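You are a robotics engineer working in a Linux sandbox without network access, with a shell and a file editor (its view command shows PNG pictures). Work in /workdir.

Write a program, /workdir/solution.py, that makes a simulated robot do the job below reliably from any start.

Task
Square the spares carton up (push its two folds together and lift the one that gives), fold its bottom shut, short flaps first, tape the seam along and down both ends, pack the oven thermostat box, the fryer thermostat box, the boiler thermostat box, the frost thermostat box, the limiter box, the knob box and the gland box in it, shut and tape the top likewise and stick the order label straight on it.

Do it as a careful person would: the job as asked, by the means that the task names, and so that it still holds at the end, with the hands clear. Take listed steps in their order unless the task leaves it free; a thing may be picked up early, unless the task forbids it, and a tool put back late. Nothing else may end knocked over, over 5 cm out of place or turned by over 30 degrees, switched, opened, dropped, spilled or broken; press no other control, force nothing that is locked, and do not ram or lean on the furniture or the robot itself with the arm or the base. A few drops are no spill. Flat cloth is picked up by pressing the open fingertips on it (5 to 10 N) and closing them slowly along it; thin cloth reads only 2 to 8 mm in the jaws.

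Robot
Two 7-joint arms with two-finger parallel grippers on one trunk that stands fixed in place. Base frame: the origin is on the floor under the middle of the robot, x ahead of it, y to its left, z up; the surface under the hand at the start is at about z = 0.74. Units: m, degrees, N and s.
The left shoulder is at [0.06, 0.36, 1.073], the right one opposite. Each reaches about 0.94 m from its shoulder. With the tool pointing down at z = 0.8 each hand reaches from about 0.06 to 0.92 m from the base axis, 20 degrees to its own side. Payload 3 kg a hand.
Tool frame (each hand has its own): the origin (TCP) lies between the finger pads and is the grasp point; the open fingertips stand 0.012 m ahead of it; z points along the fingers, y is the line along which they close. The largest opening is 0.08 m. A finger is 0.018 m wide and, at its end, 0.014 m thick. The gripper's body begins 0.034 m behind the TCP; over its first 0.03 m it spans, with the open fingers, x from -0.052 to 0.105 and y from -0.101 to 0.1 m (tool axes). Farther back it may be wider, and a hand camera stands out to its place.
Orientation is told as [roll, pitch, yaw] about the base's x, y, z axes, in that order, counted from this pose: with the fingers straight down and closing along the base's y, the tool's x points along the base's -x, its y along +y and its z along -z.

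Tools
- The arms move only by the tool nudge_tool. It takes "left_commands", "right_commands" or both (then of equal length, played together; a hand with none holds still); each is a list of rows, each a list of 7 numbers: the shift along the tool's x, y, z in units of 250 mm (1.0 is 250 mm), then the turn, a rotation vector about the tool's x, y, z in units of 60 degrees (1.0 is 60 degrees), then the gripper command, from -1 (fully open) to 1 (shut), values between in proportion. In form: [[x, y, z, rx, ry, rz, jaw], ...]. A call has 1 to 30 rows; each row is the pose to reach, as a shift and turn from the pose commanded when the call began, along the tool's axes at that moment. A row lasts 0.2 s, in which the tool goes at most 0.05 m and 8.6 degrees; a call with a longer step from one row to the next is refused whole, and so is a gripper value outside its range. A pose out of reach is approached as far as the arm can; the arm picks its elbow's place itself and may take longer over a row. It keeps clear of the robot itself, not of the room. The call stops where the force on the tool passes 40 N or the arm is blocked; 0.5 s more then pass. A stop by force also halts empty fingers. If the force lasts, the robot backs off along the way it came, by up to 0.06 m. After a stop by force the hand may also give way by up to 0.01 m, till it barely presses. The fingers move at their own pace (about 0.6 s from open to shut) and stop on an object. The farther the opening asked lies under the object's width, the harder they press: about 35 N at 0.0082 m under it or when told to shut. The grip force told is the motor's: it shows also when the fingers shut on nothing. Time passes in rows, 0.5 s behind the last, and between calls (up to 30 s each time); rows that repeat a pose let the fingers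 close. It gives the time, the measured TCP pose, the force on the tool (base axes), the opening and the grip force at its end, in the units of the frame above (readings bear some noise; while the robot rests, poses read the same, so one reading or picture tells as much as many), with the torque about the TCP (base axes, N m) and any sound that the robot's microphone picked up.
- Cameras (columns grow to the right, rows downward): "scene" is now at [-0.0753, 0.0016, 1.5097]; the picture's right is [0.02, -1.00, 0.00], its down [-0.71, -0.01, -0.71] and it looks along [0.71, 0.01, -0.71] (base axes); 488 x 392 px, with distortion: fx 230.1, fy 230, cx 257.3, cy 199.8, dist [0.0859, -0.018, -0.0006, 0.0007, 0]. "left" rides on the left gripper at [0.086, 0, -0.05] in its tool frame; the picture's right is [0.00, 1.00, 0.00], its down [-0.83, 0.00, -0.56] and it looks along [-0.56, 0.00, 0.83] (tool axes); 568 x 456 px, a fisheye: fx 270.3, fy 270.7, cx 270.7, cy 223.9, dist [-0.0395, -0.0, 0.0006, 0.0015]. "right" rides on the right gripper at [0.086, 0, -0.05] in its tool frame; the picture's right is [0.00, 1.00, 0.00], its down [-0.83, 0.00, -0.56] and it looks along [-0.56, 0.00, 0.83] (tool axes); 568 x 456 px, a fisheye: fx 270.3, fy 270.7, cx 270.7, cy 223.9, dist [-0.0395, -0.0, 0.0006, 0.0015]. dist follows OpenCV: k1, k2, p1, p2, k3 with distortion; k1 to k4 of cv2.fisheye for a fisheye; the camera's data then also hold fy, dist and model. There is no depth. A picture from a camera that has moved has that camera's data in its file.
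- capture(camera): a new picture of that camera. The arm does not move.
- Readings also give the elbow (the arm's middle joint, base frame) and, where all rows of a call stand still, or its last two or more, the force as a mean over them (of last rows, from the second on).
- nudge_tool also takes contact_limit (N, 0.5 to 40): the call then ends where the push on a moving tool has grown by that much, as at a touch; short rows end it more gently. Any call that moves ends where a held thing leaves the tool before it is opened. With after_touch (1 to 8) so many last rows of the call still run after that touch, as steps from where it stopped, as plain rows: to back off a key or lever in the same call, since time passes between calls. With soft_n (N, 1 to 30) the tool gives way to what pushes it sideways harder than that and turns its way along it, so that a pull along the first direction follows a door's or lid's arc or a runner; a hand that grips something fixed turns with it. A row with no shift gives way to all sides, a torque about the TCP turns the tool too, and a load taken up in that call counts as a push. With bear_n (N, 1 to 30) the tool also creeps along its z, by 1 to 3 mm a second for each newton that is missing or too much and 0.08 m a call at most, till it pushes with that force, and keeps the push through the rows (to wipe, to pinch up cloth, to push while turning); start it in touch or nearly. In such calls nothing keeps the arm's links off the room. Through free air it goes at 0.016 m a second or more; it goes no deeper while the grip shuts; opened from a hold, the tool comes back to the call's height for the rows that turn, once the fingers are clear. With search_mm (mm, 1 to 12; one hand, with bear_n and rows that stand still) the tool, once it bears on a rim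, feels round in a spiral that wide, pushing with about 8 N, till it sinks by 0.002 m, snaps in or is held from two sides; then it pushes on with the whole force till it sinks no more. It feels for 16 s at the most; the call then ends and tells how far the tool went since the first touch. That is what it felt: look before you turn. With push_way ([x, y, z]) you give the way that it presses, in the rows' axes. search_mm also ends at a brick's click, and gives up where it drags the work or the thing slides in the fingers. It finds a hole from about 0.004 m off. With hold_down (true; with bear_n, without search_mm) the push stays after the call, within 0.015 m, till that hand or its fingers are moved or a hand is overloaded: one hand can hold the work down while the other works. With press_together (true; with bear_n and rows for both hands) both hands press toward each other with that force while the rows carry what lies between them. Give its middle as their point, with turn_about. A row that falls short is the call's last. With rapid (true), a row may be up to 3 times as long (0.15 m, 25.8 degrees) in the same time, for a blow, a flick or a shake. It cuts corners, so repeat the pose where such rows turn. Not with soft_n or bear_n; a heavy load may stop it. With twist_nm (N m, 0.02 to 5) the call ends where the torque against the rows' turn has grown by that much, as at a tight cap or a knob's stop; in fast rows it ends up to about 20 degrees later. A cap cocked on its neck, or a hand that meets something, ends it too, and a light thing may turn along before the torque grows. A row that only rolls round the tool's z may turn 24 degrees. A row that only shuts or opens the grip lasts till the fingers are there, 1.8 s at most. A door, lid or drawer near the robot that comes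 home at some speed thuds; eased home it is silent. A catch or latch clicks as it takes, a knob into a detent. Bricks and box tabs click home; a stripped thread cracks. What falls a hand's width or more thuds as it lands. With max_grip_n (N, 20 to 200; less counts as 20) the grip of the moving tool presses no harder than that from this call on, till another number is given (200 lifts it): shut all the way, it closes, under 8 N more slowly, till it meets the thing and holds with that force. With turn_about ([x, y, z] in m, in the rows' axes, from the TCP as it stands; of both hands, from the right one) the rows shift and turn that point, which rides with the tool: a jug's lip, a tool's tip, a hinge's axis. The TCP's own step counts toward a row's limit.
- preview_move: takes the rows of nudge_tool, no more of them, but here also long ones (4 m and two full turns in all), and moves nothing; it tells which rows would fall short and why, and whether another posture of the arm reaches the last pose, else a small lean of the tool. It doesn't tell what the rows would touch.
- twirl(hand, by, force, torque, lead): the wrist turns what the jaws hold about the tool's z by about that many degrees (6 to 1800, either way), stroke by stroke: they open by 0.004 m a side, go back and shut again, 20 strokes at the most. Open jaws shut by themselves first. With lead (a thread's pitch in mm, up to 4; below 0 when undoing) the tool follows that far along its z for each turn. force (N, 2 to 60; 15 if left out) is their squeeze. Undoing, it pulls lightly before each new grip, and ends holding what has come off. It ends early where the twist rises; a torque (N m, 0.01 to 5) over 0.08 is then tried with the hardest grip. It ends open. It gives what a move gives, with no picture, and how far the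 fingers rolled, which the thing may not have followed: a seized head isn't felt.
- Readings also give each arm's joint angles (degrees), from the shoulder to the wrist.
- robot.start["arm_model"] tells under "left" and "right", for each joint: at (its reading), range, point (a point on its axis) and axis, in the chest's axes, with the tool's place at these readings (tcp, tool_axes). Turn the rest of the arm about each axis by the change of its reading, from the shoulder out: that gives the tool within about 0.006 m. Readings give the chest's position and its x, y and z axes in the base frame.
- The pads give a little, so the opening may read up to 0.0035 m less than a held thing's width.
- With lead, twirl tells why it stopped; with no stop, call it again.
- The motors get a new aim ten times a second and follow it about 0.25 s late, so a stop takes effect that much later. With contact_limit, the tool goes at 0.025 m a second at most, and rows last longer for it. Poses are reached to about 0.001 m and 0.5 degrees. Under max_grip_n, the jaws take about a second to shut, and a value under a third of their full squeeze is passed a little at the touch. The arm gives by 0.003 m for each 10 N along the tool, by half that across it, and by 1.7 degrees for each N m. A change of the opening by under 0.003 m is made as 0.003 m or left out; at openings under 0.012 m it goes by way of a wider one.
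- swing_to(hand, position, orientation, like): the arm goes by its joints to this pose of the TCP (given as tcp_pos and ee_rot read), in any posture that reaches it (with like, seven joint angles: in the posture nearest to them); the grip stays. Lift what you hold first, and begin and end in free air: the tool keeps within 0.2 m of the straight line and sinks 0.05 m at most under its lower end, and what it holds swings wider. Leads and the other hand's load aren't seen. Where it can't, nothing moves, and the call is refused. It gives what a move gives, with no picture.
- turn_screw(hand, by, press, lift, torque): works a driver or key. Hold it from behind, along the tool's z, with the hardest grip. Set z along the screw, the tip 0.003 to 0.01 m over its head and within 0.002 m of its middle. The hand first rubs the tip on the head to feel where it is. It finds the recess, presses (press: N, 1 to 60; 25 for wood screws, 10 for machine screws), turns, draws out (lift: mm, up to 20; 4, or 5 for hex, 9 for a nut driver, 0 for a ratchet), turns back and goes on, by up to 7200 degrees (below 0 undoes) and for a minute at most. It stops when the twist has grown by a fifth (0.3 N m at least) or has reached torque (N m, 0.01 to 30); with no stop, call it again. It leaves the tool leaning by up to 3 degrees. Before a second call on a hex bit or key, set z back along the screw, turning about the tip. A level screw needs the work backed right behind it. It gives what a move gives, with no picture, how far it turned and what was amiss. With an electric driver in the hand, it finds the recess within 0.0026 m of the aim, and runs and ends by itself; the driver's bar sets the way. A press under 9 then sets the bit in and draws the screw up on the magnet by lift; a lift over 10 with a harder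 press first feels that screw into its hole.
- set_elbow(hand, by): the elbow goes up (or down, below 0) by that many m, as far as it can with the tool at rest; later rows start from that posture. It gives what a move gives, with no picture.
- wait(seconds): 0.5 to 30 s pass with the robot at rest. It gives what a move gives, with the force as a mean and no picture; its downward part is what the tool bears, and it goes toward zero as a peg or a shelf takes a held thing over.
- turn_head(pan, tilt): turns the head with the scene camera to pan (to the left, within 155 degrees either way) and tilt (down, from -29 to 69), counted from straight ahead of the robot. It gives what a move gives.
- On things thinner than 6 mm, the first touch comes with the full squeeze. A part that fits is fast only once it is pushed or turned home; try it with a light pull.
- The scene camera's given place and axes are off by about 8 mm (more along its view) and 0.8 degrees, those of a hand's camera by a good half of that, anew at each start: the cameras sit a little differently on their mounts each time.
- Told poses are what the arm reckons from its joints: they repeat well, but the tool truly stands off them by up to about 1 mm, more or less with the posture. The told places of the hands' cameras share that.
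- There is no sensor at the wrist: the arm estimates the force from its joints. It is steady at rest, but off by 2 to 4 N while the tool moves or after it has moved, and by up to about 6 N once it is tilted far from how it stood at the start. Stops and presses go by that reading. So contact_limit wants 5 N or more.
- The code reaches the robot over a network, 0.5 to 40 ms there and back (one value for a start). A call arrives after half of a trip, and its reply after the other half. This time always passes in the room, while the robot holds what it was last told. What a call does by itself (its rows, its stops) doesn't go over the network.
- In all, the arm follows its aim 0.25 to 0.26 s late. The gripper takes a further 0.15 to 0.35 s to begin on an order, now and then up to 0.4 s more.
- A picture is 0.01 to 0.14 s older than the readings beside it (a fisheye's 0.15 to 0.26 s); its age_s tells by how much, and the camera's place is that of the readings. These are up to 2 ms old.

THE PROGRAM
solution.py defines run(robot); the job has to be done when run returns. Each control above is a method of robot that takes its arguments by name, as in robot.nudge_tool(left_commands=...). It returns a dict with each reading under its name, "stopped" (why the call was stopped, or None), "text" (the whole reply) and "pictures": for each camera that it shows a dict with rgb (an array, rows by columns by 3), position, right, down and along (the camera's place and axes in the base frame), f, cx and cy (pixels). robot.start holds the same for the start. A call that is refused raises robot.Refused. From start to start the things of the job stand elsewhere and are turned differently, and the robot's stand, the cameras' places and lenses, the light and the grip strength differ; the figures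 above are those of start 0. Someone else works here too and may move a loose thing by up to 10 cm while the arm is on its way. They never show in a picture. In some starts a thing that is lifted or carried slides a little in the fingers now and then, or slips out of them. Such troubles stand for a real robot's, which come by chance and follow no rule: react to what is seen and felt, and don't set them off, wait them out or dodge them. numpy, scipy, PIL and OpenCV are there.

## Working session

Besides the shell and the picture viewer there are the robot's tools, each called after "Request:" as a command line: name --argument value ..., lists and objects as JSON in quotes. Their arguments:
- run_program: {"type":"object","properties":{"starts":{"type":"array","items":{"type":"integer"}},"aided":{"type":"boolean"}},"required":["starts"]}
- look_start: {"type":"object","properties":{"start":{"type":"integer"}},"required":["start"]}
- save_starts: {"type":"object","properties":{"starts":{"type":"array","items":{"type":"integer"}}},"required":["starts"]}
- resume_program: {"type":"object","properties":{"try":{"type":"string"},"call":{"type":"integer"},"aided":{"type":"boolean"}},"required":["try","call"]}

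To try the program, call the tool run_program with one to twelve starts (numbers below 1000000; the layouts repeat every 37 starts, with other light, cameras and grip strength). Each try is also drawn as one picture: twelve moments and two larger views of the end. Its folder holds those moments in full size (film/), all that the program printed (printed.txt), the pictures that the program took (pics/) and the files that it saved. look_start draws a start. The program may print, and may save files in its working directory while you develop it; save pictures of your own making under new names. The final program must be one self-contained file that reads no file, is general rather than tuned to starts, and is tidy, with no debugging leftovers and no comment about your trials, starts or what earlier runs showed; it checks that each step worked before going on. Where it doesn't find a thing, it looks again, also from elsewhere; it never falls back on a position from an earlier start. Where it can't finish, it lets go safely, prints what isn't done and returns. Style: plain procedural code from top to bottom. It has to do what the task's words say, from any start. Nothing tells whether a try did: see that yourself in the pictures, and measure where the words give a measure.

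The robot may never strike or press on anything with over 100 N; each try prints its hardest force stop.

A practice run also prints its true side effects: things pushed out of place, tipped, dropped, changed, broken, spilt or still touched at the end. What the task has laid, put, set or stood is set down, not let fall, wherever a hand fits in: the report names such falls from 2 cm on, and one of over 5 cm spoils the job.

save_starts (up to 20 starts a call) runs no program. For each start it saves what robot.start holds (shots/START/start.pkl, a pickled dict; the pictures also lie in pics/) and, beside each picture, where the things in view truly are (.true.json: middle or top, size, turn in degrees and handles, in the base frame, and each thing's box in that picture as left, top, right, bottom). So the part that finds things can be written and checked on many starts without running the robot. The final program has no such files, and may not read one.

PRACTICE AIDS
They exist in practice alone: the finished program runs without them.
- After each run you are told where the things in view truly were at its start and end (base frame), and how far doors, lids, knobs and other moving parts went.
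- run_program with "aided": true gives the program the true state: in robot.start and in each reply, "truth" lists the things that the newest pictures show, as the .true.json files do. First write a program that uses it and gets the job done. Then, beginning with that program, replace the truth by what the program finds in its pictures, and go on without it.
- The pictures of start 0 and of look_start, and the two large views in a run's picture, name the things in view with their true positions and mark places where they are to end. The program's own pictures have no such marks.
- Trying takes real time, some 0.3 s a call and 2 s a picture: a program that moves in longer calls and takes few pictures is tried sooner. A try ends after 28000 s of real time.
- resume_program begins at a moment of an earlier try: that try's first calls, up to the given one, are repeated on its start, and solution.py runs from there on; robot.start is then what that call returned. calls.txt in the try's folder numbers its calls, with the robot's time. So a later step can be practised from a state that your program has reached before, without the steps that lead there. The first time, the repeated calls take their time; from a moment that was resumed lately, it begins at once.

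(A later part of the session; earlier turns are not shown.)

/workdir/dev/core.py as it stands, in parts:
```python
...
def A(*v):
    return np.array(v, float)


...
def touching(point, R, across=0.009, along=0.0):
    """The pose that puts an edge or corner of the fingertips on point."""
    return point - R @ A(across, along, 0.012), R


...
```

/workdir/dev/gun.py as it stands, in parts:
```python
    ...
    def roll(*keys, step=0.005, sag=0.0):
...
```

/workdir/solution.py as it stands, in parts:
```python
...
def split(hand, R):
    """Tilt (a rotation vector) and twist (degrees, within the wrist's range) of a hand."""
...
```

```bash
cd /workdir/dev; ls -la | head -80; wc -l core.py vision.py see.py job.py pack.py gun.py label.py steps.py; cat gun.py
```

```text
total 964
drwxr-xr-x 3 agent agent   4096 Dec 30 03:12 .
drwxr-xr-x 8 agent agent   4096 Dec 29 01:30 ..
-rw-r--r-- 1 agent agent   6970 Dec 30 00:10 aid.py
-rwxr-xr-x 1 agent agent   1551 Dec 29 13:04 b.py
-rw-r--r-- 1 agent agent   1788 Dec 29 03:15 c1.py
-rw-r--r-- 1 agent agent   2091 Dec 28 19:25 cam.py
-rw-r--r-- 1 agent agent   2146 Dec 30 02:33 chk_final.py
-rw-r--r-- 1 agent agent  11232 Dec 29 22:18 core.py
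-rw-r--r-- 1 agent agent   2194 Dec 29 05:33 corners.pkl
-rw-r--r-- 1 agent agent   3115 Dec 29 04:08 cs.py
-rw-r--r-- 1 agent agent   1468 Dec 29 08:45 cs2.py
-rw-r--r-- 1 agent agent   2070 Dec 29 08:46 cs3.py
-rw-r--r-- 1 agent agent    366 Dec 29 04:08 data.py
-rw-r--r-- 1 agent agent    295 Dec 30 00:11 e.py
-rw-r--r-- 1 agent agent   1486 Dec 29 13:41 e1.py
-rw-r--r-- 1 agent agent    549 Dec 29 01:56 gl.py
-rw-r--r-- 1 agent agent  14137 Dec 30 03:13 gun.py
-rw-r--r-- 1 agent agent    324 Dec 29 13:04 head.py
-rw-r--r-- 1 agent agent  13321 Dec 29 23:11 job.py
-rw-r--r-- 1 agent agent   4981 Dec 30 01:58 label.py
-rw-r--r-- 1 agent agent 150064 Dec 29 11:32 lay.pkl
-rwxr-xr-x 1 agent agent    252 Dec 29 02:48 lg.sh
-rw-r--r-- 1 agent agent   1555 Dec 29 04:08 lv.py
-rwxr-xr-x 1 agent agent    730 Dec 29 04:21 m.py
-rw-r--r-- 1 agent agent    111 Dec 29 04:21 main.py
-rwxr-xr-x 1 agent agent     55 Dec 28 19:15 mk.sh
-rw-r--r-- 1 agent agent    878 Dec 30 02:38 mkstate.py
-rw-r--r-- 1 agent agent    934 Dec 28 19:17 mont.py
-rw-r--r-- 1 agent agent    483 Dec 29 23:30 o1
-rw-r--r-- 1 agent agent    474 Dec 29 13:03 o2
-rw-r--r-- 1 agent agent    667 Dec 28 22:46 offl.py
drwxr-xr-x 7 agent agent   4096 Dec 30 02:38 old
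-rw-r--r-- 1 agent agent   1153 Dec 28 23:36 p2.py
-rw-r--r-- 1 agent agent   1206 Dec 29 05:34 p3.py
-rw-r--r-- 1 agent agent  11929 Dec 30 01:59 pack.py
-rwxr-xr-x 1 agent agent    241 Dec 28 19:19 pr.sh
-rw-r--r-- 1 agent agent  15383 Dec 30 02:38 see.py
-rwxr-xr-x 1 agent agent    659 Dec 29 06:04 sm.sh
-rw-r--r-- 1 agent agent  75047 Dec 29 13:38 sol_114.py
-rw-r--r-- 1 agent agent  80568 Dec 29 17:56 sol_125.py
-rw-r--r-- 1 agent agent  80869 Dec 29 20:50 sol_135.py
-rw-r--r-- 1 agent agent  82657 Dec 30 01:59 sol_146.py
-rw-r--r-- 1 agent agent   5885 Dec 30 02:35 steps.py
-rw-r--r-- 1 agent agent    122 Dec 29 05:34 sub.py
-rw-r--r-- 1 agent agent    237 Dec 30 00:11 t.py
-rw-r--r-- 1 agent agent    660 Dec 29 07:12 t1.py
-rw-r--r-- 1 agent agent   1049 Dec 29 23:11 t2.py
-rw-r--r-- 1 agent agent   1271 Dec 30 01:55 t3.py
-rw-r--r-- 1 agent agent    432 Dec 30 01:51 t3h.py
-rw-r--r-- 1 agent agent    174 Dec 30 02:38 t4.py
-rw-r--r-- 1 agent agent   1411 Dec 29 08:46 t_b2.py
-rw-r--r-- 1 agent agent   1764 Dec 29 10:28 t_b3.py
-rw-r--r-- 1 agent agent   1663 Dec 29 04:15 t_box.py
-rw-r--r-- 1 agent agent    139 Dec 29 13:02 t_c2.py
-rw-r--r-- 1 agent agent    964 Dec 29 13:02 t_c3.py
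-rw-r--r-- 1 agent agent   1328 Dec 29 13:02 t_c4.py
-rw-r--r-- 1 agent agent   3260 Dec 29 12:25 t_card.py
-rw-r--r-- 1 agent agent   1166 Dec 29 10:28 t_col.py
-rw-r--r-- 1 agent agent    673 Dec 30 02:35 t_fall.py
-rw-r--r-- 1 agent agent   1498 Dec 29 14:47 t_far.py
-rw-r--r-- 1 agent agent   1085 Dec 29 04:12 t_fl.py
-rw-r--r-- 1 agent agent    721 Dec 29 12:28 t_fl2.py
-rw-r--r-- 1 agent agent   1823 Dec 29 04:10 t_flat.py
-rw-r--r-- 1 agent agent   1259 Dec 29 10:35 t_g3.py
-rw-r--r-- 1 agent agent   1198 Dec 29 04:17 t_gun.py
-rw-r--r-- 1 agent agent    486 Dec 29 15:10 t_h.py
-rw-r--r-- 1 agent agent   2114 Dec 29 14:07 t_hue.py
-rw-r--r-- 1 agent agent   1905 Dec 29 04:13 t_j.py
-rw-r--r-- 1 agent agent    774 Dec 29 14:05 t_k.py
-rw-r--r-- 1 agent agent    941 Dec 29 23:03 t_k2.py
-rw-r--r-- 1 agent agent    866 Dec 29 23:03 t_k3.py
-rw-r--r-- 1 agent agent    397 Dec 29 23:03 t_k4.py
-rw-r--r-- 1 agent agent   1384 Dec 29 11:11 t_lab.py
-rw-r--r-- 1 agent agent   1607 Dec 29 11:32 t_lay.py
-rw-r--r-- 1 agent agent   3772 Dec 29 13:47 t_lg.py
-rw-r--r-- 1 agent agent   1249 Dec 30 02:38 t_nose.py
-rw-r--r-- 1 agent agent    971 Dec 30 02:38 t_p.py
-rw-r--r-- 1 agent agent    850 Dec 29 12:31 t_pass.py
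  278 core.py
  208 vision.py
  275 see.py
  255 job.py
  247 pack.py
  298 gun.py
  108 label.py
  160 steps.py
 1829 total


# ---------------------------------------------------------------- the tape gun

ROLLER, ROLLER_R = A(-0.182, -0.035, 0), 0.0125  # the roller's middle, from the grip, and its radius
BRACE = rot(Y, -19)  # with the hand tilted so, the handle's tail rests under the wrist and the gun cannot tip
TAIL = 0.052  # how far the roller goes down each end of the carton


def pried():
    """By how many degrees the gun's handle has levered the jaws apart."""
    return max(0, (opening('right') - 0.022) / 0.00033)


def holds_gun():
    return S.armed and 0.017 < opening('right') < 0.034


def gun_grip(z):
    return at(S.gun[0], z), upright(S.gun[1]) @ BRACE


def feeder():
    """The label feeder, and the label that stands out from it."""
    middle, heading = S.label
    return [Block(middle + 0.026 * way(heading), heading, (0.118, 0.12, 0.076)), Block(middle, heading, (0.114, 0.076, 0.076))]


def shut_carton():
    return Block(S.centre, S.yaw, (2 * (LONG + CARD), 2 * (WIDE + CARD), S.top + 0.06 - TABLE))


def first_free(poses, width, blocks):
    """The first of these poses that the right hand can come to."""
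    for p, R in poses:
        points = np.vstack([hand_points(width) - back * Z for back in (0, 0.04, 0.08)]) @ R.T + p
        route = p + 0.01 * X, p + 0.12 * Z, drawn_in('right', p - 0.08 * R[:, 2], 1.05) + 0.02 * X
        if clearance(points, feeder() + [shut_carton()] + blocks) > 0.002 and all(posture('right', q, R) is not None for q in route):
            print('   grasp', mm(p), np.round(np.degrees(split('right', R)[0])), round(split('right', R)[1]))  #DEV
            return p, R
    raise Trouble('the tape gun has fallen where the hand cannot get at it')


def handle_grasp(middle, yaw):
    ways = product((0, 20, -20, 35, -35), (0.03, 0, -0.03), ((0, -19), (180, 25), (180, 45), (0, 10), (0, 35)))
    poses = ((at(middle + along * way(yaw), max(middle[2], 0.77)), rot(way(yaw), roll) @ upright(yaw + twist) @ rot(Y, lean))
             for roll, along, (twist, lean) in ways)
    return first_free(poses, 0.06, [Block(middle + 0.15 * way(yaw), yaw, (0.15, 0.1, 0.11))])


def pinch_gun(p, R, width, widest):
    over('right', p - 0.08 * R[:, 2], R, width, height=1.05)
    go(right=(p - 0.08 * R[:, 2], R))
    go(right=(p, R), step=0.008, hold=1, options={'contact_limit': 12})
    grip('right', 0, 4, max_grip_n=200)
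    print('   pinched', opening('right')); snap('gun pinched', 'scene')  #DEV
    need(0.017 < opening('right') < widest, 'the tape gun was not in the jaws')


def pull_gun_in(y):
    """Draw the fallen gun round the carton's corner by its roller, and push it onto its side if it stands on its roll."""
    roller, heading = roller_in(*look_down('right', A(0.75, S.spot[1] - 0.06, 0), 0, 1.05))
    print('   roller', mm(roller), round(heading))  #DEV
    push_carton_off(min(roller[1] + 0.21, S.spot[1] + 0.22))
    ways = product((0, 15, -15), (-10, -20, -30))
    p, R = first_free(((at(roller, 0.764), upright(heading + turn) @ rot(Y, lean)) for turn, lean in ways), 0.08, [])
    pinch_gun(p, R, 0.08, 0.075)
    go(right=[(A(p[0], min(p[1], y), 0.77), R), (A(0.52, y, 0.77), rot(Z, -heading) @ R)], step=0.012, turn=4, hold=1)
    snap('gun pulled', 'right')  #DEV
    grip('right', 0.08)
    shift('right', -0.08 * S.aim['right'][1][:, 2], step=0.02)
    sweep = [touching(A(0.7, y + aside, 0.82), leaning(Y, 45), -0.009) for aside in (-0.08, 0.06)]
    over('right', *sweep[0], 0.03)
    snap('gun stands', 'scene')  #DEV
    go(right=sweep, step=0.012)
    snap('gun swept', 'scene')  #DEV


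def push_carton_off(to):
    """Push the carton to the left, unless it stands that far off already."""
    if S.centre[1] > to - 0.01:
        return
    find_carton()
    (x, y, _), low = S.centre, S.top - 0.015
    push = (y - 0.19, ABOVE), (y - 0.19, low), (to - WIDE - CARD, low), (to - 0.2, ABOVE)
    go(right=[touching(A(x, *place), leaning(Y, 55)) for place in push], jaws={'right': 0.06}, step=0.015)
    S.centre = A(x, max(y, to), 0)
    st('turned')  #DEV


def fetch_gun():
    """Make room and carry the fallen gun there; if it lies there already, tip it onto its next side."""
    push_carton_off(S.spot[1] + 0.15)
    free = A(0.56, S.spot[1] - 0.12, 0)
    views = look_down('right', free + 0.15 * X)
    try:
        middle, yaw = find_on_right('tape gun', handle_in, views)
        middle, yaw = handle_in(look_down('right', middle, 0, 1.05) + views) or (middle, yaw)
        p, R = handle_grasp(middle, yaw)
    except Trouble:
        return pull_gun_in(free[1])
    pinch_gun(p, R, 0.06, 0.042)
    to, turned = at(free + rot(Z, -yaw) @ (p - middle), p[2]), rot(Z, -yaw) @ R
    if np.linalg.norm(at(middle, 0) - free) < 0.1 and abs(yaw) < 30:
        tip, height = (78, 0.832) if opening('right') < 0.027 else (50, 0.812)
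        go(right=[(at(to, 0.8), turned), (at(to, height), rot(X, tip) @ turned)], step=0.01, turn=5, hold=1)
    else:
        go(right=[(p + 0.12 * Z, R), (A(p[0], to[1], p[2] + 0.12), R), (to + 0.12 * Z, turned)], step=0.02)
        go(right=(to + 0.004 * Z, turned), step=0.008, hold=1)
    snap('gun down', 'scene')  #DEV
    grip('right', 0.07)
    shift('right', -0.08 * S.aim['right'][1][:, 2], step=0.02)
    snap('gun left', 'scene')  #DEV
    S.gun = free + 0.045 * X, 0


def find_gun():
    """Where the gun lies; one that has fallen far off or on a wrong side is set right first."""
    for _ in range(6):
        place, yaw = S.gun
        views = look_down('right', place + 0.04 * way(yaw), yaw, 0.97)
        with suppress(Trouble):
            S.gun, S.label = find_on_right('tape gun', gun_in, views), label_in(views) or S.label
            if np.linalg.norm(S.gun[0] - place) < 0.12:
                return S.gun
        need(S.home and S.top, 'the tape gun is not to be seen')
        fetch_gun()
    raise Trouble('the tape gun does not lie hub up')


def slide_gun(to, heading):
    """Shift the gun along the table by the top of its handle."""
    place, yaw = S.gun
    over('right', place, upright(yaw), 0.042, height=0.95)
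    go(right=(at(place, 0.82), upright(yaw)), step=0.03)
    go(right=(at(place, 0.787), upright(yaw)), step=0.01, hold=1, options={'contact_limit': 12})
    grip('right', 0, max_grip_n=200)
    need(0.015 < opening('right') < 0.026, 'the tape gun was not in the jaws')
    go(right=(at(to, 0.787), upright(heading)), step=0.006, turn=3, hold=1)
    grip('right', 0.042)
    shift('right', 0.04 * Z)
    S.gun = to, heading


def clear_the_fold():
    """Slide the gun off if its roll lies where the right hand comes down on the flat carton's fold."""
    def room(place, yaw):
        gap, aside, _ = (place + rot(Z, yaw) @ HUB - at(S.flat, 0)) @ rot(Z, S.flat[2]) - A(LONG + WIDE, -0.018, 0)
        return np.hypot(max(gap - 0.038, 0), max(abs(aside) - 0.036, 0)) - 0.053

    def free(place, yaw):
        rim = [HUB + 0.053 * way(angle) for angle in range(0, 360, 30)]
        rest = A((-0.11, 0.011, 0), (-0.11, -0.011, 0), (0, -0.044, 0), (0.1, -0.042, 0), (0.19, -0.046, 0))
        return clearance(at(place, 0.76) + np.vstack([rim, rest]) @ rot(Z, yaw).T, feeder() + [flat_block()]) > 0.004

    place, yaw = find_gun()
    if room(place, yaw) < 0.003:
        moves = sorted(product(np.arange(-0.1, 0.11, 0.02), np.arange(-0.06, 0.005, 0.01), (0, -10, -20, -30)),
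                       key=lambda move: np.hypot(*move[:2]) - 0.001 * move[2])
        places = ((place + A(x, y, 0), yaw + turn) for x, y, turn in moves)
        to = next((to for to in places if room(*to) > 0.012 and free(*to)), None)
        print('   gun off', to and (mm(to[0] - place), to[1] - yaw))  #DEV
        need(to, 'the tape gun is in the way')
        S.home = S.home or S.gun
        slide_gun(*to)


def take_gun():
    """Pick the gun up, after sliding it aside if the palm would meet the label feeder."""
    place, yaw = find_gun()
    S.home = S.home or S.gun
    (p, R), leftward = gun_grip(0.769), way(yaw + 90)
    aside = next((d for d in np.arange(0, 0.06, 0.01) if clearance(hand_points(0.06) @ R.T + p + d * leftward, feeder()) > 0.006), 0.06)
    print('   aside', aside)  #DEV
    if aside:
        slide_gun(place + aside * leftward, yaw)
    else:
        over('right', place, upright(yaw), 0.06, height=0.95)
    go(right=gun_grip(0.815), jaws={'right': 0.06})
    go(right=gun_grip(0.769), step=0.012, hold=1, options={'contact_limit': 12})
    grip('right', 0, 4, max_grip_n=200)
    S.armed = 0.017 < opening('right') < 0.026
    need(S.armed, 'the tape gun was not in the jaws')
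    snap('gun gripped', 'scene'); print('   force', S.reply['right_finger_force'])  #DEV
    go(right=gun_grip(0.95), step=0.02)
    need(holds_gun(), 'the tape gun slipped out')


def lay_gun_down():
    p, R = S.aim['right']
    high = max(p[2], S.top + 0.25)
    go(right=[(at(p, high), R), (A(np.clip(p[0], 0.52, 0.7), min(p[1], S.centre[1] - 0.2), high), R)])
    settle('right')
    go(right=[gun_grip(1.02), gun_grip(0.85)])
    go(right=gun_grip(0.79), step=0.012)
    snap('gun back', 'scene')  #DEV
    p, R = gun_grip(0.7695)
    with suppress(Trouble):
        go(right=(p - 0.002 * way(S.gun[1]), R), step=0.005, hold=1)
    grip('right', 0.06)
    S.armed = False
    shift('right', 0.06 * Z)


def put_gun_back():
    """Lay the gun down where it was picked up, and slide it to where it belongs."""
    if holds_gun():
        lay_gun_down()
    place, yaw = find_gun()
    if np.linalg.norm(place - S.home[0]) > 0.015 or abs(yaw - S.home[1]) > 10:
        slide_gun(*S.home)
    S.home = None


def tape():
    """Run the gun up the far end, along the seam and down the near end, and cut the tape there. Tells if the strip stayed whole."""
    centre, top, along = S.centre, S.top, way(near(S.yaw, 0, 180))
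    end, leftward, roller = LONG + CARD, np.cross(Z, along), ROLLER.copy()
    wall, now = end + ROLLER_R, A(end + 0.03, 0.03, 3, 0)
    twist = np.clip(azimuth(centre - SHOULDER['right']) - azimuth(along) - 34, 0, 3)  # keeps the forearm off its stop at the near end

    def gun(x, z, slope, sag):
        R = rot(Z, twist * slope / 96) @ rot(leftward, -slope) @ np.column_stack([Z, along, leftward])
        return at(centre + x * along, top + z) - R @ roller, R @ BRACE @ rot(Z, -sag)

    def roll(*keys, step=0.005, sag=0.0):
        rows, S.heard = [], ''
        for key in np.column_stack([keys, np.full(len(keys), sag)]):
            count = max(np.linalg.norm(key[:2] - now[:2]) / step, abs(key[2:] - now[2:]).sum() / 5, 1)
            rows.extend(np.linspace(now, key, int(np.ceil(count)) + 1)[1:])
            now[:] = key
        play({'right': [gun(*row) for row in rows + rows[-1:]]})
        print('  ', np.round(now[:2] * 1000), np.round(now[2:]), opening('right'), np.round(1000 * lag('right'), 1), S.heard[7:], '|', *np.round(S.reply['right_joint angles']).astype(int))  #DEV
        return S.heard

    p, R = gun(*now)
    go(right=[(at(S.aim['right'][0], 1.12), S.aim['right'][1]), (p - 0.16 * leftward + 0.03 * Z, R), (p, R)])
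    settle('right', -4)
    roll((end + 0.03, -TAIL, 3), step=0.02)
    go(left=(at(centre + 0.08 * along + 0.3 * leftward, top + 0.13), leaning(-leftward, 88)), hold=1)
    slide = slide_in_jaws(look('left'))
    need(abs(slide) < 0.012, 'the tape gun has slid in the jaws')
    roller[0] += slide * (abs(slide) > 0.003)
    hold_shut()
    creep = np.interp(S.reply['right_finger_force'], (20, 38), (0.012, 0.002))  # a weak grip yields and has to be followed up
    for press in (0.018, 0.024, 0.03):
        roll((end + 0.03, now[1], 3), (end + 0.03, -TAIL, 3), step=0.02)
        roll((wall - press, -TAIL, 3), step=0.003)
        if 'rip' in roll((wall - press - creep, -0.008, 3)):
            break
    else:
        raise Trouble('the tape did not stick')
    sounds = roll((wall - 0.02, 0.0145, 3), (end - 0.012, 0.007, 10))
    for _ in range(3):
        slack = 0.005 + lag('right')[2]
        if abs(slack) > 0.0015:
            roller[0] += slack
            sounds += roll((now[0] - 0.002, 0.007, 10))
    sounds += roll((end - 0.07, 0.007, 10))

    R = leaning(-leftward, 58)
    stand = touching(at(centre - 0.035 * along + 0.056 * leftward, top), R, -0.009)[0]
    shift('left', 0.04 * Z, step=0.01)
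    go(left=[(at(centre - 0.115 * along + 0.17 * leftward, top + 0.1), S.aim['left'][1]), (stand + 0.05 * Z, R)], jaws={'left': 0.08})
    go(left=(stand - 0.008 * Z, R), step=0.008, hold=1)  # no harder, or the empty carton sways on its open flaps
    sounds += roll((0.008 - end, 0.007, 10), step=0.012)
    whole = 'rip' in S.heard

    clear = -wall - 0.013  # round the edge, on which the roller would catch
    sounds += roll((-end - 0.005, 0.0155, 10), (clear, 0.0135, 10), (clear, 0.0095, 50), (clear, 0.001, 96), step=0.01)
    sag = pried()
    roll((clear, -0.0065, 96), step=0.004, sag=sag)
    free, down = lag('right'), ''
    for touch in np.arange(-0.0085, 0.02, 0.0015) - wall:
        stuck = 'rip' in down
        down += roll((touch, -0.0065, 96), step=0.004, sag=sag)
        if stuck or (lag('right') - free) @ along > (0.001 if 'rip' in down else 0.002):
            break
    early = 0.002 - wall - touch
    if early > 0.004:  # the gun has crept out of the jaws by that much
        roller[0] -= early
        now[0] = touch = touch + early
    down += roll((touch, -0.035, 96), sag=sag)
    whole &= 'rip' in down and 'snap' not in sounds + down
    sounds = roll((touch, 0.003 - TAIL, 96), sag=sag)
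    sag = pried()
    sounds += roll((touch - 0.001, 0.001 - TAIL, 62), sag=sag)
    for slope, deeper in ((48, 0), (44, 0), (40, 0), (37, 0), (35, 0.002), (33, 0.005), (33, 0.009)):
        sounds += roll((touch - 0.001 + deeper, now[1] - 0.0006, slope), sag=sag)
        if slope <= 40 and sounds.rfind('snap') > sounds.rfind('rip'):
            break
    need('snap' in sounds or not whole, 'the tape was not cut')
    roll((-end - 0.06, now[1], slope), step=0.008, sag=sag)
    elbows_up('right')
    roll((-end - 0.045, 0.03, 8), step=0.02)
    shift('left', 0.05 * Z, step=0.01)
    st('taped', 'bt'[S.top < 0.9]); print('   whole', whole)  #DEV
    return whole
```

```bash
cd /workdir/dev; mkdir -p old/148 && cp *.py old/148/ 2>/dev/null; cat t4.py; cat x.py; cat steps.py
```

```text
def test():
    attempt(put_gun_back); picture('scene', 'back')
    print('GUN', [(t['centre'], t['yaw'], t['tilt']) for k, t in TRUE.items() if 'gun' in k])
    bring_to(0)
#!/usr/bin/env python3
# x.py RUN LOGINDEX|stage:N CALL testfile : dev build that runs test() from a call, with the state of a log entry
import sys, pickle, glob
run, idx, call, tf = sys.argv[1:5]; d = sorted(glob.glob(f'/workdir/runs/{run}*/'), key=len)[0]
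st = pickle.load(open(d + 'stages.pkl', 'rb'))[int(idx[6:])][1] if idx.startswith('stage') else pickle.dumps(pickle.load(open(d + 'log.pkl', 'rb'))[int(idx)]['state'])
src = ''.join(open('/workdir/dev/' + f + '.py').read() for f in 'core aid vision see job pack gun label steps'.split()) + open(tf).read()
src += f'''
FROM, UNTIL, PATIENCE = 0, 9, 4
def run(robot):
    begin(Count(robot, {call}))
    for k, v in pickle.loads({st!r}).items(): setattr(S, k, v)
    S.boxes = {{k: Block(*b) for k, b in S.boxes.items()}}
    try: test()
    except SystemExit: pass
    except Trouble as e: print('TROUBLE', e, [f'{{f.name}}:{{f.lineno}}' for f in traceback.extract_tb(e.__traceback__)][1:]); picture('scene', 'trouble')
    finally: dump()
'''
open('/workdir/solution.py', 'w').write(src); compile(src, 'solution', 'exec')


# ---------------------------------------------------------------- the job, step by step

def find_flat_carton():
    park()
    flat = flat_carton_in(look('scene'))
    for hand in SIDE:
        if flat is None:
            flat = flat_carton_in(look_down(hand, A(0.6, 0.08 * SIDE[hand], 0)))
            park()
    need(flat is not None, 'the flat carton is not to be seen')
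    return flat


def look_over():
    """Find everything, true the cameras up on the flat carton and choose the working spot."""
    flat = find_flat_carton()
    views = look('scene')
    for hand, side in SIDE.items():
        for x, y, turn, height in ((-0.05, 0.05, 0, 1.05), (0.03, 0.1, -90, 0.95), (0.04, 0.03, -180, 1.05), (-0.02, 0.27, 0, 1.12)):
            views += look_down(hand, at(flat, 0) + A(x, side * y, 0), side * turn, height)
        park()
    views = balance_colours(views, flat)
    S.flat = adjust_cameras(views, flat)
    chk_flat()  #DEV
    S.corner = table_corner(views)
    print('   corner', mm(S.corner))  #DEV
    S.gun, S.label = find_on_right('tape gun', gun_in, views[-1:]), find_on_right('label', label_in, views[-1:])
    S.spot = A(0.635, max(-0.01, S.gun[0][1] + 0.31), 0)


def square_carton():
    if S.top is None:
        seen = find_flat_carton()
        if np.linalg.norm(seen[:2] - S.flat[:2]) > 0.004 or abs(seen[2] - S.flat[2]) > 1.5:
            S.flat = fit(look_down('left', at(seen, 0) - 0.05 * X, 0, 1.05), flat_carton, seen, A(0.02, 0.02, 5)).values
            chk_flat()  #DEV
        find_boxes(list(BOXES))
        clear_away()
        park()
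        clear_the_fold()
        square_up()
        S.centre, S.yaw, S.top = S.spot, 90, BOTTOM_UP
    _, seen = find_carton(skew=15)
    need(abs(seen[3]) < 25 and abs(near(S.yaw, 90, 180) - 90) < 20, 'the carton is not square')


def fold_flaps():
    """Short flaps first; each long flap is then creased over them, and keeps them down."""
    if S.top == BOTTOM_UP and not short_flaps_down(find_carton(skew=15)[0]):
        crease_shorts()
    for _ in range(6):
        views, seen = bring_to(90)
        down = short_flaps_down(views)
        angles = [long_flap_angle(views, seen, far) for far in (False, True)]
        chk_flaps(angles)  #DEV
        if min(angles) > 30 and down:
            return
        need(down or max(angles) < 25, 'a short flap is not under the long ones')
        crease_long(angles[0] > 30, 70 if down else 40 if S.top == BOTTOM_UP else 0)
    raise Trouble('the flaps do not stay folded')


def tape_seam():
    """A strip that broke or falls short is taped over."""
    if S.home:
        attempt(put_gun_back)
    for again in (False, True):
        bring_to(0)
        attempt(take_gun)
        whole = tape()
        attempt(put_gun_back)
        if (whole or again) and seam_is_taped() and end_is_taped(1) and end_is_taped(-1):
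            return
    raise Trouble('the seam is not covered')


def turn_over():
    if S.top == BOTTOM_UP:
        bring_to(0)
        flip()
    bring_to(0)
    splay()
    views, seen = bring_to(90)
    print('   splayed', [round(long_flap_angle(views, seen, far)) for far in (False, True)])  #DEV
    need(all(long_flap_angle(views, seen, far) < 10 for far in (False, True)), 'a long flap hangs over the opening')


def pack_boxes():
    """The four thermostats go on the floor in two rows, the small boxes on top of them."""
    bring_to(90)
    find_boxes(list(S.boxes))
    for name in [name for name in BOXES if name in S.boxes]:
        pack(name)


def put_label_on():
    label = label_on_carton()
    if not label:
        bring_to(0)
        take_label()
        attempt(lay_label)
        let_label_go()
        label = label_on_carton()
    need(label, 'the label is not on the carton')
    press_label(*label)
    label = label_on_carton()
    park()
    need(label, 'the label did not stay on the carton')
    askew = abs(near(label[1] - S.yaw, 0, 180))
    print(f'The label lies {askew:.1f} degrees off the seam.')
    need(askew < 5, 'the label is not straight')


def withdraw():
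    """Set down what the hands hold, except for the tape gun, and take them away from whatever they touch."""
    S.armed = holds_gun()
    for hand in SIDE:
        with suppress(Trouble):
            if S.jaw[hand] == 0 and opening(hand) > 0.01 and not (hand == 'right' and S.armed):
                lower(hand, S.aim[hand][0][2] - TABLE)
                grip(hand, 0.08, max_grip_n=200)
            shift(hand, -0.03 * S.aim[hand][1][:, 2], step=0.01)
            go(**{hand: (at(S.aim[hand][0], max(S.aim[hand][0][2], 1.1)), S.aim[hand][1])}, step=0.02)
        with suppress(S.robot.Refused):
            settle(hand)


def attempt(step, tries=3):
    """Run a step; when it fails, withdraw and begin it again."""
    for left in reversed(range(tries)):
        try:
            return step()
        except (Trouble, S.robot.Refused) as trouble:
            print(f'{step.__name__}: {trouble}')
            dev_trouble(trouble)  #DEV
            withdraw()
            need(left, str(trouble))


STEPS = (('find the things', look_over), ('square the carton up', square_carton), ('fold the bottom shut', fold_flaps),
         ('tape the bottom', tape_seam), ('turn the carton over', turn_over), ('pack the boxes', pack_boxes),
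         ('fold the top shut', fold_flaps), ('tape the top', tape_seam), ('stick the label on', put_label_on))


def run(robot):
    begin(robot)
    for index, (_, step) in enumerate(STEPS):
        if not dev_stage(index): continue  #DEV
        try:
            attempt(step)
        except Trouble:
            if S.home:
                with suppress(Trouble):
                    attempt(put_gun_back)
            print('Not done: ' + '; '.join(what for what, _ in STEPS[index:]) + '.')
            return
    if UNTIL > 8: finale()  #DEV
    print('The carton is packed, taped and labelled.')
```

```bash
cd /workdir/dev; PYTHONPATH=. python3 - <<'E'
s = open('gun.py').read()
a = s.index("    sweep = [touching(A(0.7, y + aside")
b = s.index("def push_carton_off")
s = s[:a].rstrip('\n') + '\n\n\n' + s[b:]
s = s.replace('''"""Draw the fallen gun round the carton's corner by its roller, and push it onto its side if it stands on its roll."""''', '''"""Draw the fallen gun round the carton's corner by its roller."""''')
open('gun.py','w').write(s)
E
sed -n 48,72p gun.py; ./x.py 146_start458 0 456 t4.py; cat /workdir/runs/147*/printed.txt | tail -30; echo ------; cat /workdir/runs/148*/printed.txt | tail -40
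```

```text
    return first_free(poses, 0.06, [Block(middle + 0.15 * way(yaw), yaw, (0.15, 0.1, 0.11))])


def pinch_gun(p, R, width, widest):
    over('right', p - 0.08 * R[:, 2], R, width, height=1.05)
    go(right=(p - 0.08 * R[:, 2], R))
    go(right=(p, R), step=0.008, hold=1, options={'contact_limit': 12})
    grip('right', 0, 4, max_grip_n=200)
    print('   pinched', opening('right')); snap('gun pinched', 'scene')  #DEV
    need(0.017 < opening('right') < widest, 'the tape gun was not in the jaws')


def pull_gun_in(y):
    """Draw the fallen gun round the carton's corner by its roller."""
    roller, heading = roller_in(*look_down('right', A(0.75, S.spot[1] - 0.06, 0), 0, 1.05))
    print('   roller', mm(roller), round(heading))  #DEV
    push_carton_off(min(roller[1] + 0.21, S.spot[1] + 0.22))
    ways = product((0, 15, -15), (-10, -20, -30))
    p, R = first_free(((at(roller, 0.764), upright(heading + turn) @ rot(Y, lean)) for turn, lean in ways), 0.08, [])
    pinch_gun(p, R, 0.08, 0.075)
    go(right=[(A(p[0], min(p[1], y), 0.77), R), (A(0.52, y, 0.77), rot(Z, -heading) @ R)], step=0.012, turn=4, hold=1)
    snap('gun pulled', 'right')  #DEV
    grip('right', 0.08)
    shift('right', -0.08 * S.aim['right'][1][:, 2], step=0.02)

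put_gun_back: stopped in row 3 (right hand): the force on the tool changed by as much as was asked; the commanded pose now lies on the row's line, as far along as the tool got
put_gun_back: stopped in row 8 (right hand): the force on the tool changed by as much as was asked; the commanded pose now lies on the row's line, as far along as the tool got
put_gun_back: the tape gun was not in the jaws
TROUBLE the tape gun was not in the jaws ['test:1930', 'attempt:1907', 'need:188']
------
GUN [([0.702, -0.325, 0.769], 0.0, 0)]
```

Request:
resume_program --try "146_start458" --call 456 --aided true

```text
start 458: the program ran to its end; ended at 1094 s after 129 calls; force stops 0; side effects: none; picture: runs/149_start458/film.png
truly, at the start (base frame, m): spares carton middle [0.685, 0.07, 0.742], turned -90.0 degrees; oven thermostat box middle [0.564, 0.254, 0.76], turned 146.0 degrees; spares carton inside top [0.64, 0.07, 0.828], turned -90.0 degrees; fryer thermostat box middle [0.869, 0.447, 0.76], turned 91.0 degrees; boiler thermostat box middle [0.886, 0.128, 0.76], turned 83.0 degrees; frost thermostat box middle [0.685, 0.262, 0.76], turned -78.0 degrees; limiter box middle [0.577, 0.44, 0.758], turned -25.0 degrees; knob box middle [0.729, 0.347, 0.761], turned 171.0 degrees; gland box middle [0.846, 0.286, 0.755], turned 10.0 degrees; order label middle [0.725, -0.485, 0.815], turned -90.0 degrees; spares carton left bottom flap middle [0.595, 0.105, 0.749], turned to 0.0 degrees (shut 90.0, open 0.0); spares carton back bottom flap middle [0.591, -0.1, 0.752], turned to 0.0 degrees (shut 90.0, open 0.0); spares carton front bottom flap middle [0.591, 0.07, 0.742], turned to 0.0 degrees (shut 90.0, open 0.0); spares carton right bottom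 flap middle [0.595, -0.135, 0.745], turned to -0.0 degrees (shut 90.0, open 0.0); spares carton left wall middle [0.685, 0.105, 0.749], turned to 2.0 degrees (shut 90.0, open 0.0); spares carton back wall middle [0.685, -0.1, 0.752], turned to 178.0 degrees (shut 90.0, open 0.0)
truly, at the end (base frame, m): spares carton middle [0.636, 0.077, 0.792], turned 0.0 degrees; knob box middle [0.652, -0.041, 0.807], turned 180.0 degrees; gland box middle [0.653, 0.022, 0.801], turned -180.0 degrees; order label middle [0.725, -0.485, 0.815], turned -90.0 degrees; red tape gun middle [0.702, -0.325, 0.769], turned 0.0 degrees; label feeder middle [0.751, -0.485, 0.777], turned -90.0 degrees; spares carton back top flap middle [0.636, -0.072, 0.879], turned to 34.7 degrees (shut 90.0, open 0.0); spares carton front top flap middle [0.636, 0.048, 0.875], turned to 42.2 degrees (shut 90.0, open 0.0); spares carton back wall middle [0.636, -0.097, 0.792], turned to 90.0 degrees (shut 90.0, open 0.0); spares carton left top flap middle [0.557, -0.01, 0.842], turned to 86.5 degrees (shut 90.0, open 0.0); spares carton right top flap middle [0.714, -0.01, 0.842], turned to 86.7 degrees (shut 90.0, open 0.0); spares carton left wall middle [0.514, -0.01, 0.792], turned to 90.0 degrees (shut 90.0, open 0.0); spares carton right wall middle [0.757, -0.01, 0.792], turned to 90.0 degrees (shut 90.0, open 0.0)
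truly, parts that move: spares carton left bottom flap turns from 90 (shut) to 0 (open) degrees: 0 at the start, 0 to 0 on the way, 0 at the end; spares carton back bottom flap turns from 90 (shut) to 0 (open) degrees: 0 at the start, 0 to 90 on the way, 90 at the end; spares carton front bottom flap turns from 90 (shut) to 0 (open) degrees: 0 at the start, 0 to 0 on the way, 0 at the end; spares carton right bottom flap turns from 90 (shut) to 0 (open) degrees: -0 at the start, -0 to -0 on the way, -0 at the end; spares carton left wall turns from 90 (shut) to 0 (open) degrees: 2 at the start, 2 to 90.1 on the way, 90 at the end; spares carton back wall turns from 90 (shut) to 0 (open) degrees: 178 at the start, 89.9 to 178 on the way, 90 at the end; spares carton front top flap turns from 90 (shut) to 0 (open) degrees: 42.4 at the start, 42.2 to 42.4 on the way, 42.2 at the end; spares carton right top flap turns from 90 (shut) to 0 (open) degrees: 86.8 at the start, 86.7 to 86.8 on the way, 86.7 at the end
GUN [([0.702, -0.325, 0.769], 0.0, 0)]
```

```bash
cd /workdir/dev; ./b.py; cp /workdir/solution.py sol_150.py; diff sol_146.py sol_150.py; wc /workdir/solution.py; grep -n "DEV\|truth\|pickle\|open(" /workdir/solution.py | head
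```

```text
unused set()
roller_in shadows {'tape'}
1765 lines; longest 140 ; over 140: 0
688a689,702
> def roller_in(view):
>     """The near end of the tape on a gun that has fallen behind the carton, and the way from there to the roll."""
>     points = grid((0.66, 0.94, S.spot[1] - 0.25, S.spot[1] + 0.13), 0.775, 0.004)
>     tape = points[sample(mask(view, 'orange'), project(view, points)) > 0.5]
>     tape = np.array([p for p in tape if clearance(np.linspace(p, placed(view)[0], 20), [shut_carton()]) > 0.02])
>     need(len(tape) > 100, 'the tape gun is not to be seen')
>     heading = 0
>     for _ in range(3):
>         along = tape @ way(heading)
>         roller = tape[along < np.percentile(along, 0.5) + 0.028].mean(0)
>         heading = azimuth(tape.mean(0) - roller)
>     return roller, heading
> 
> 
1250,1255c1264,1267
< def handle_grasp(middle, yaw):
<     """A pose in which the right hand gets at the handle of the fallen gun."""
<     blocks = feeder() + [shut_carton(), Block(middle + 0.15 * way(yaw), yaw, (0.15, 0.1, 0.11))]
<     for roll, along, (twist, lean) in product((0, 20, -20, 35, -35), (0.03, 0, -0.03), ((0, -19), (180, 25), (180, 45), (0, 10), (0, 35))):
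<         p, R = at(middle + along * way(yaw), max(middle[2], 0.77)), rot(way(yaw), roll) @ upright(yaw + twist) @ rot(Y, lean)
<         points = np.vstack([hand_points(0.06) - back * Z for back in (0, 0.04, 0.08)]) @ R.T + p
---
> def first_free(poses, width, blocks):
>     """The first of these poses that the right hand can come to."""
>     for p, R in poses:
>         points = np.vstack([hand_points(width) - back * Z for back in (0, 0.04, 0.08)]) @ R.T + p
1257c1269
<         if clearance(points, blocks) > 0.002 and all(posture('right', q, R) is not None for q in route):
---
>         if clearance(points, feeder() + [shut_carton()] + blocks) > 0.002 and all(posture('right', q, R) is not None for q in route):
1262c1274,1304
< def push_carton_off():
---
> def handle_grasp(middle, yaw):
>     ways = product((0, 20, -20, 35, -35), (0.03, 0, -0.03), ((0, -19), (180, 25), (180, 45), (0, 10), (0, 35)))
>     poses = ((at(middle + along * way(yaw), max(middle[2], 0.77)), rot(way(yaw), roll) @ upright(yaw + twist) @ rot(Y, lean))
>              for roll, along, (twist, lean) in ways)
>     return first_free(poses, 0.06, [Block(middle + 0.15 * way(yaw), yaw, (0.15, 0.1, 0.11))])
> 
> 
> def pinch_gun(p, R, width, widest):
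>     over('right', p - 0.08 * R[:, 2], R, width, height=1.05)
>     go(right=(p - 0.08 * R[:, 2], R))
>     go(right=(p, R), step=0.008, hold=1, options={'contact_limit': 12})
>     grip('right', 0, 4, max_grip_n=200)
>     need(0.017 < opening('right') < widest, 'the tape gun was not in the jaws')
> 
> 
> def pull_gun_in(y):
>     """Draw the fallen gun round the carton's corner by its roller."""
>     roller, heading = roller_in(*look_down('right', A(0.75, S.spot[1] - 0.06, 0), 0, 1.05))
>     push_carton_off(min(roller[1] + 0.21, S.spot[1] + 0.22))
>     ways = product((0, 15, -15), (-10, -20, -30))
>     p, R = first_free(((at(roller, 0.764), upright(heading + turn) @ rot(Y, lean)) for turn, lean in ways), 0.08, [])
>     pinch_gun(p, R, 0.08, 0.075)
>     go(right=[(A(p[0], min(p[1], y), 0.77), R), (A(0.52, y, 0.77), rot(Z, -heading) @ R)], step=0.012, turn=4, hold=1)
>     grip('right', 0.08)
>     shift('right', -0.08 * S.aim['right'][1][:, 2], step=0.02)
> 
> 
> def push_carton_off(to):
>     """Push the carton to the left, unless it stands that far off already."""
>     if S.centre[1] > to - 0.01:
>         return
1264c1306
<     (x, y, _), to, low = S.centre, S.spot[1] + 0.15, S.top - 0.015
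---
>     (x, y, _), low = S.centre, S.top - 0.015
1272,1273c1314
<     if S.centre[1] < S.spot[1] + 0.13:
<         push_carton_off()
---
>     push_carton_off(S.spot[1] + 0.15)
1276,1283c1317,1323
<     middle, yaw = find_on_right('tape gun', handle_in, views)
<     middle, yaw = handle_in(look_down('right', middle, 0, 1.05) + views) or (middle, yaw)
<     p, R = handle_grasp(middle, yaw)
<     over('right', p - 0.08 * R[:, 2], R, 0.06, height=1.05)
<     go(right=(p - 0.08 * R[:, 2], R))
<     go(right=(p, R), step=0.008, hold=1, options={'contact_limit': 12})
<     grip('right', 0, 4, max_grip_n=200)
<     need(0.017 < opening('right') < 0.042, 'the tape gun was not in the jaws')
---
>     try:
>         middle, yaw = find_on_right('tape gun', handle_in, views)
>         middle, yaw = handle_in(look_down('right', middle, 0, 1.05) + views) or (middle, yaw)
>         p, R = handle_grasp(middle, yaw)
>     except Trouble:
>         return pull_gun_in(free[1])
>     pinch_gun(p, R, 0.06, 0.042)
1643c1683
<         if seam_is_taped() and (again or (whole and end_is_taped(1) and end_is_taped(-1))):
---
>         if (whole or again) and seam_is_taped() and end_is_taped(1) and end_is_taped(-1):
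 1765 11722 84334 /workdir/solution.py
616:def in_the_open(view, place):
630:    places = [place for place in places if in_the_open(views[0], place)][:3]
636:            if found.share - doubt > best[0] and in_the_open(views[0], found.values):
```

```bash
cd /workdir/dev; python3 - <<'E'
import re
s = open('see.py').read()
a = s.index('def roller_in'); b = s.index('return roller, heading', a)
body = s[a:b]
head, rest = body.split('"""\n', 1)
rest = re.sub(r"\btape\b(?! gun)", 'strip', rest)
s = s[:a] + head + '"""\n' + rest + s[b:]
open('see.py','w').write(s)
E
./b.py; cp /workdir/solution.py sol_150.py; sed -n 689,701p /workdir/solution.py
```

```text
unused set()
1765 lines; longest 140 ; over 140: 0
def roller_in(view):
    """The near end of the tape on a gun that has fallen behind the carton, and the way from there to the roll."""
    points = grid((0.66, 0.94, S.spot[1] - 0.25, S.spot[1] + 0.13), 0.775, 0.004)
    strip = points[sample(mask(view, 'orange'), project(view, points)) > 0.5]
    strip = np.array([p for p in strip if clearance(np.linspace(p, placed(view)[0], 20), [shut_carton()]) > 0.02])
    need(len(strip) > 100, 'the tape gun is not to be seen')
    heading = 0
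    for _ in range(3):
        along = strip @ way(heading)
        roller = strip[along < np.percentile(along, 0.5) + 0.028].mean(0)
        heading = azimuth(strip.mean(0) - roller)
    return roller, heading
```

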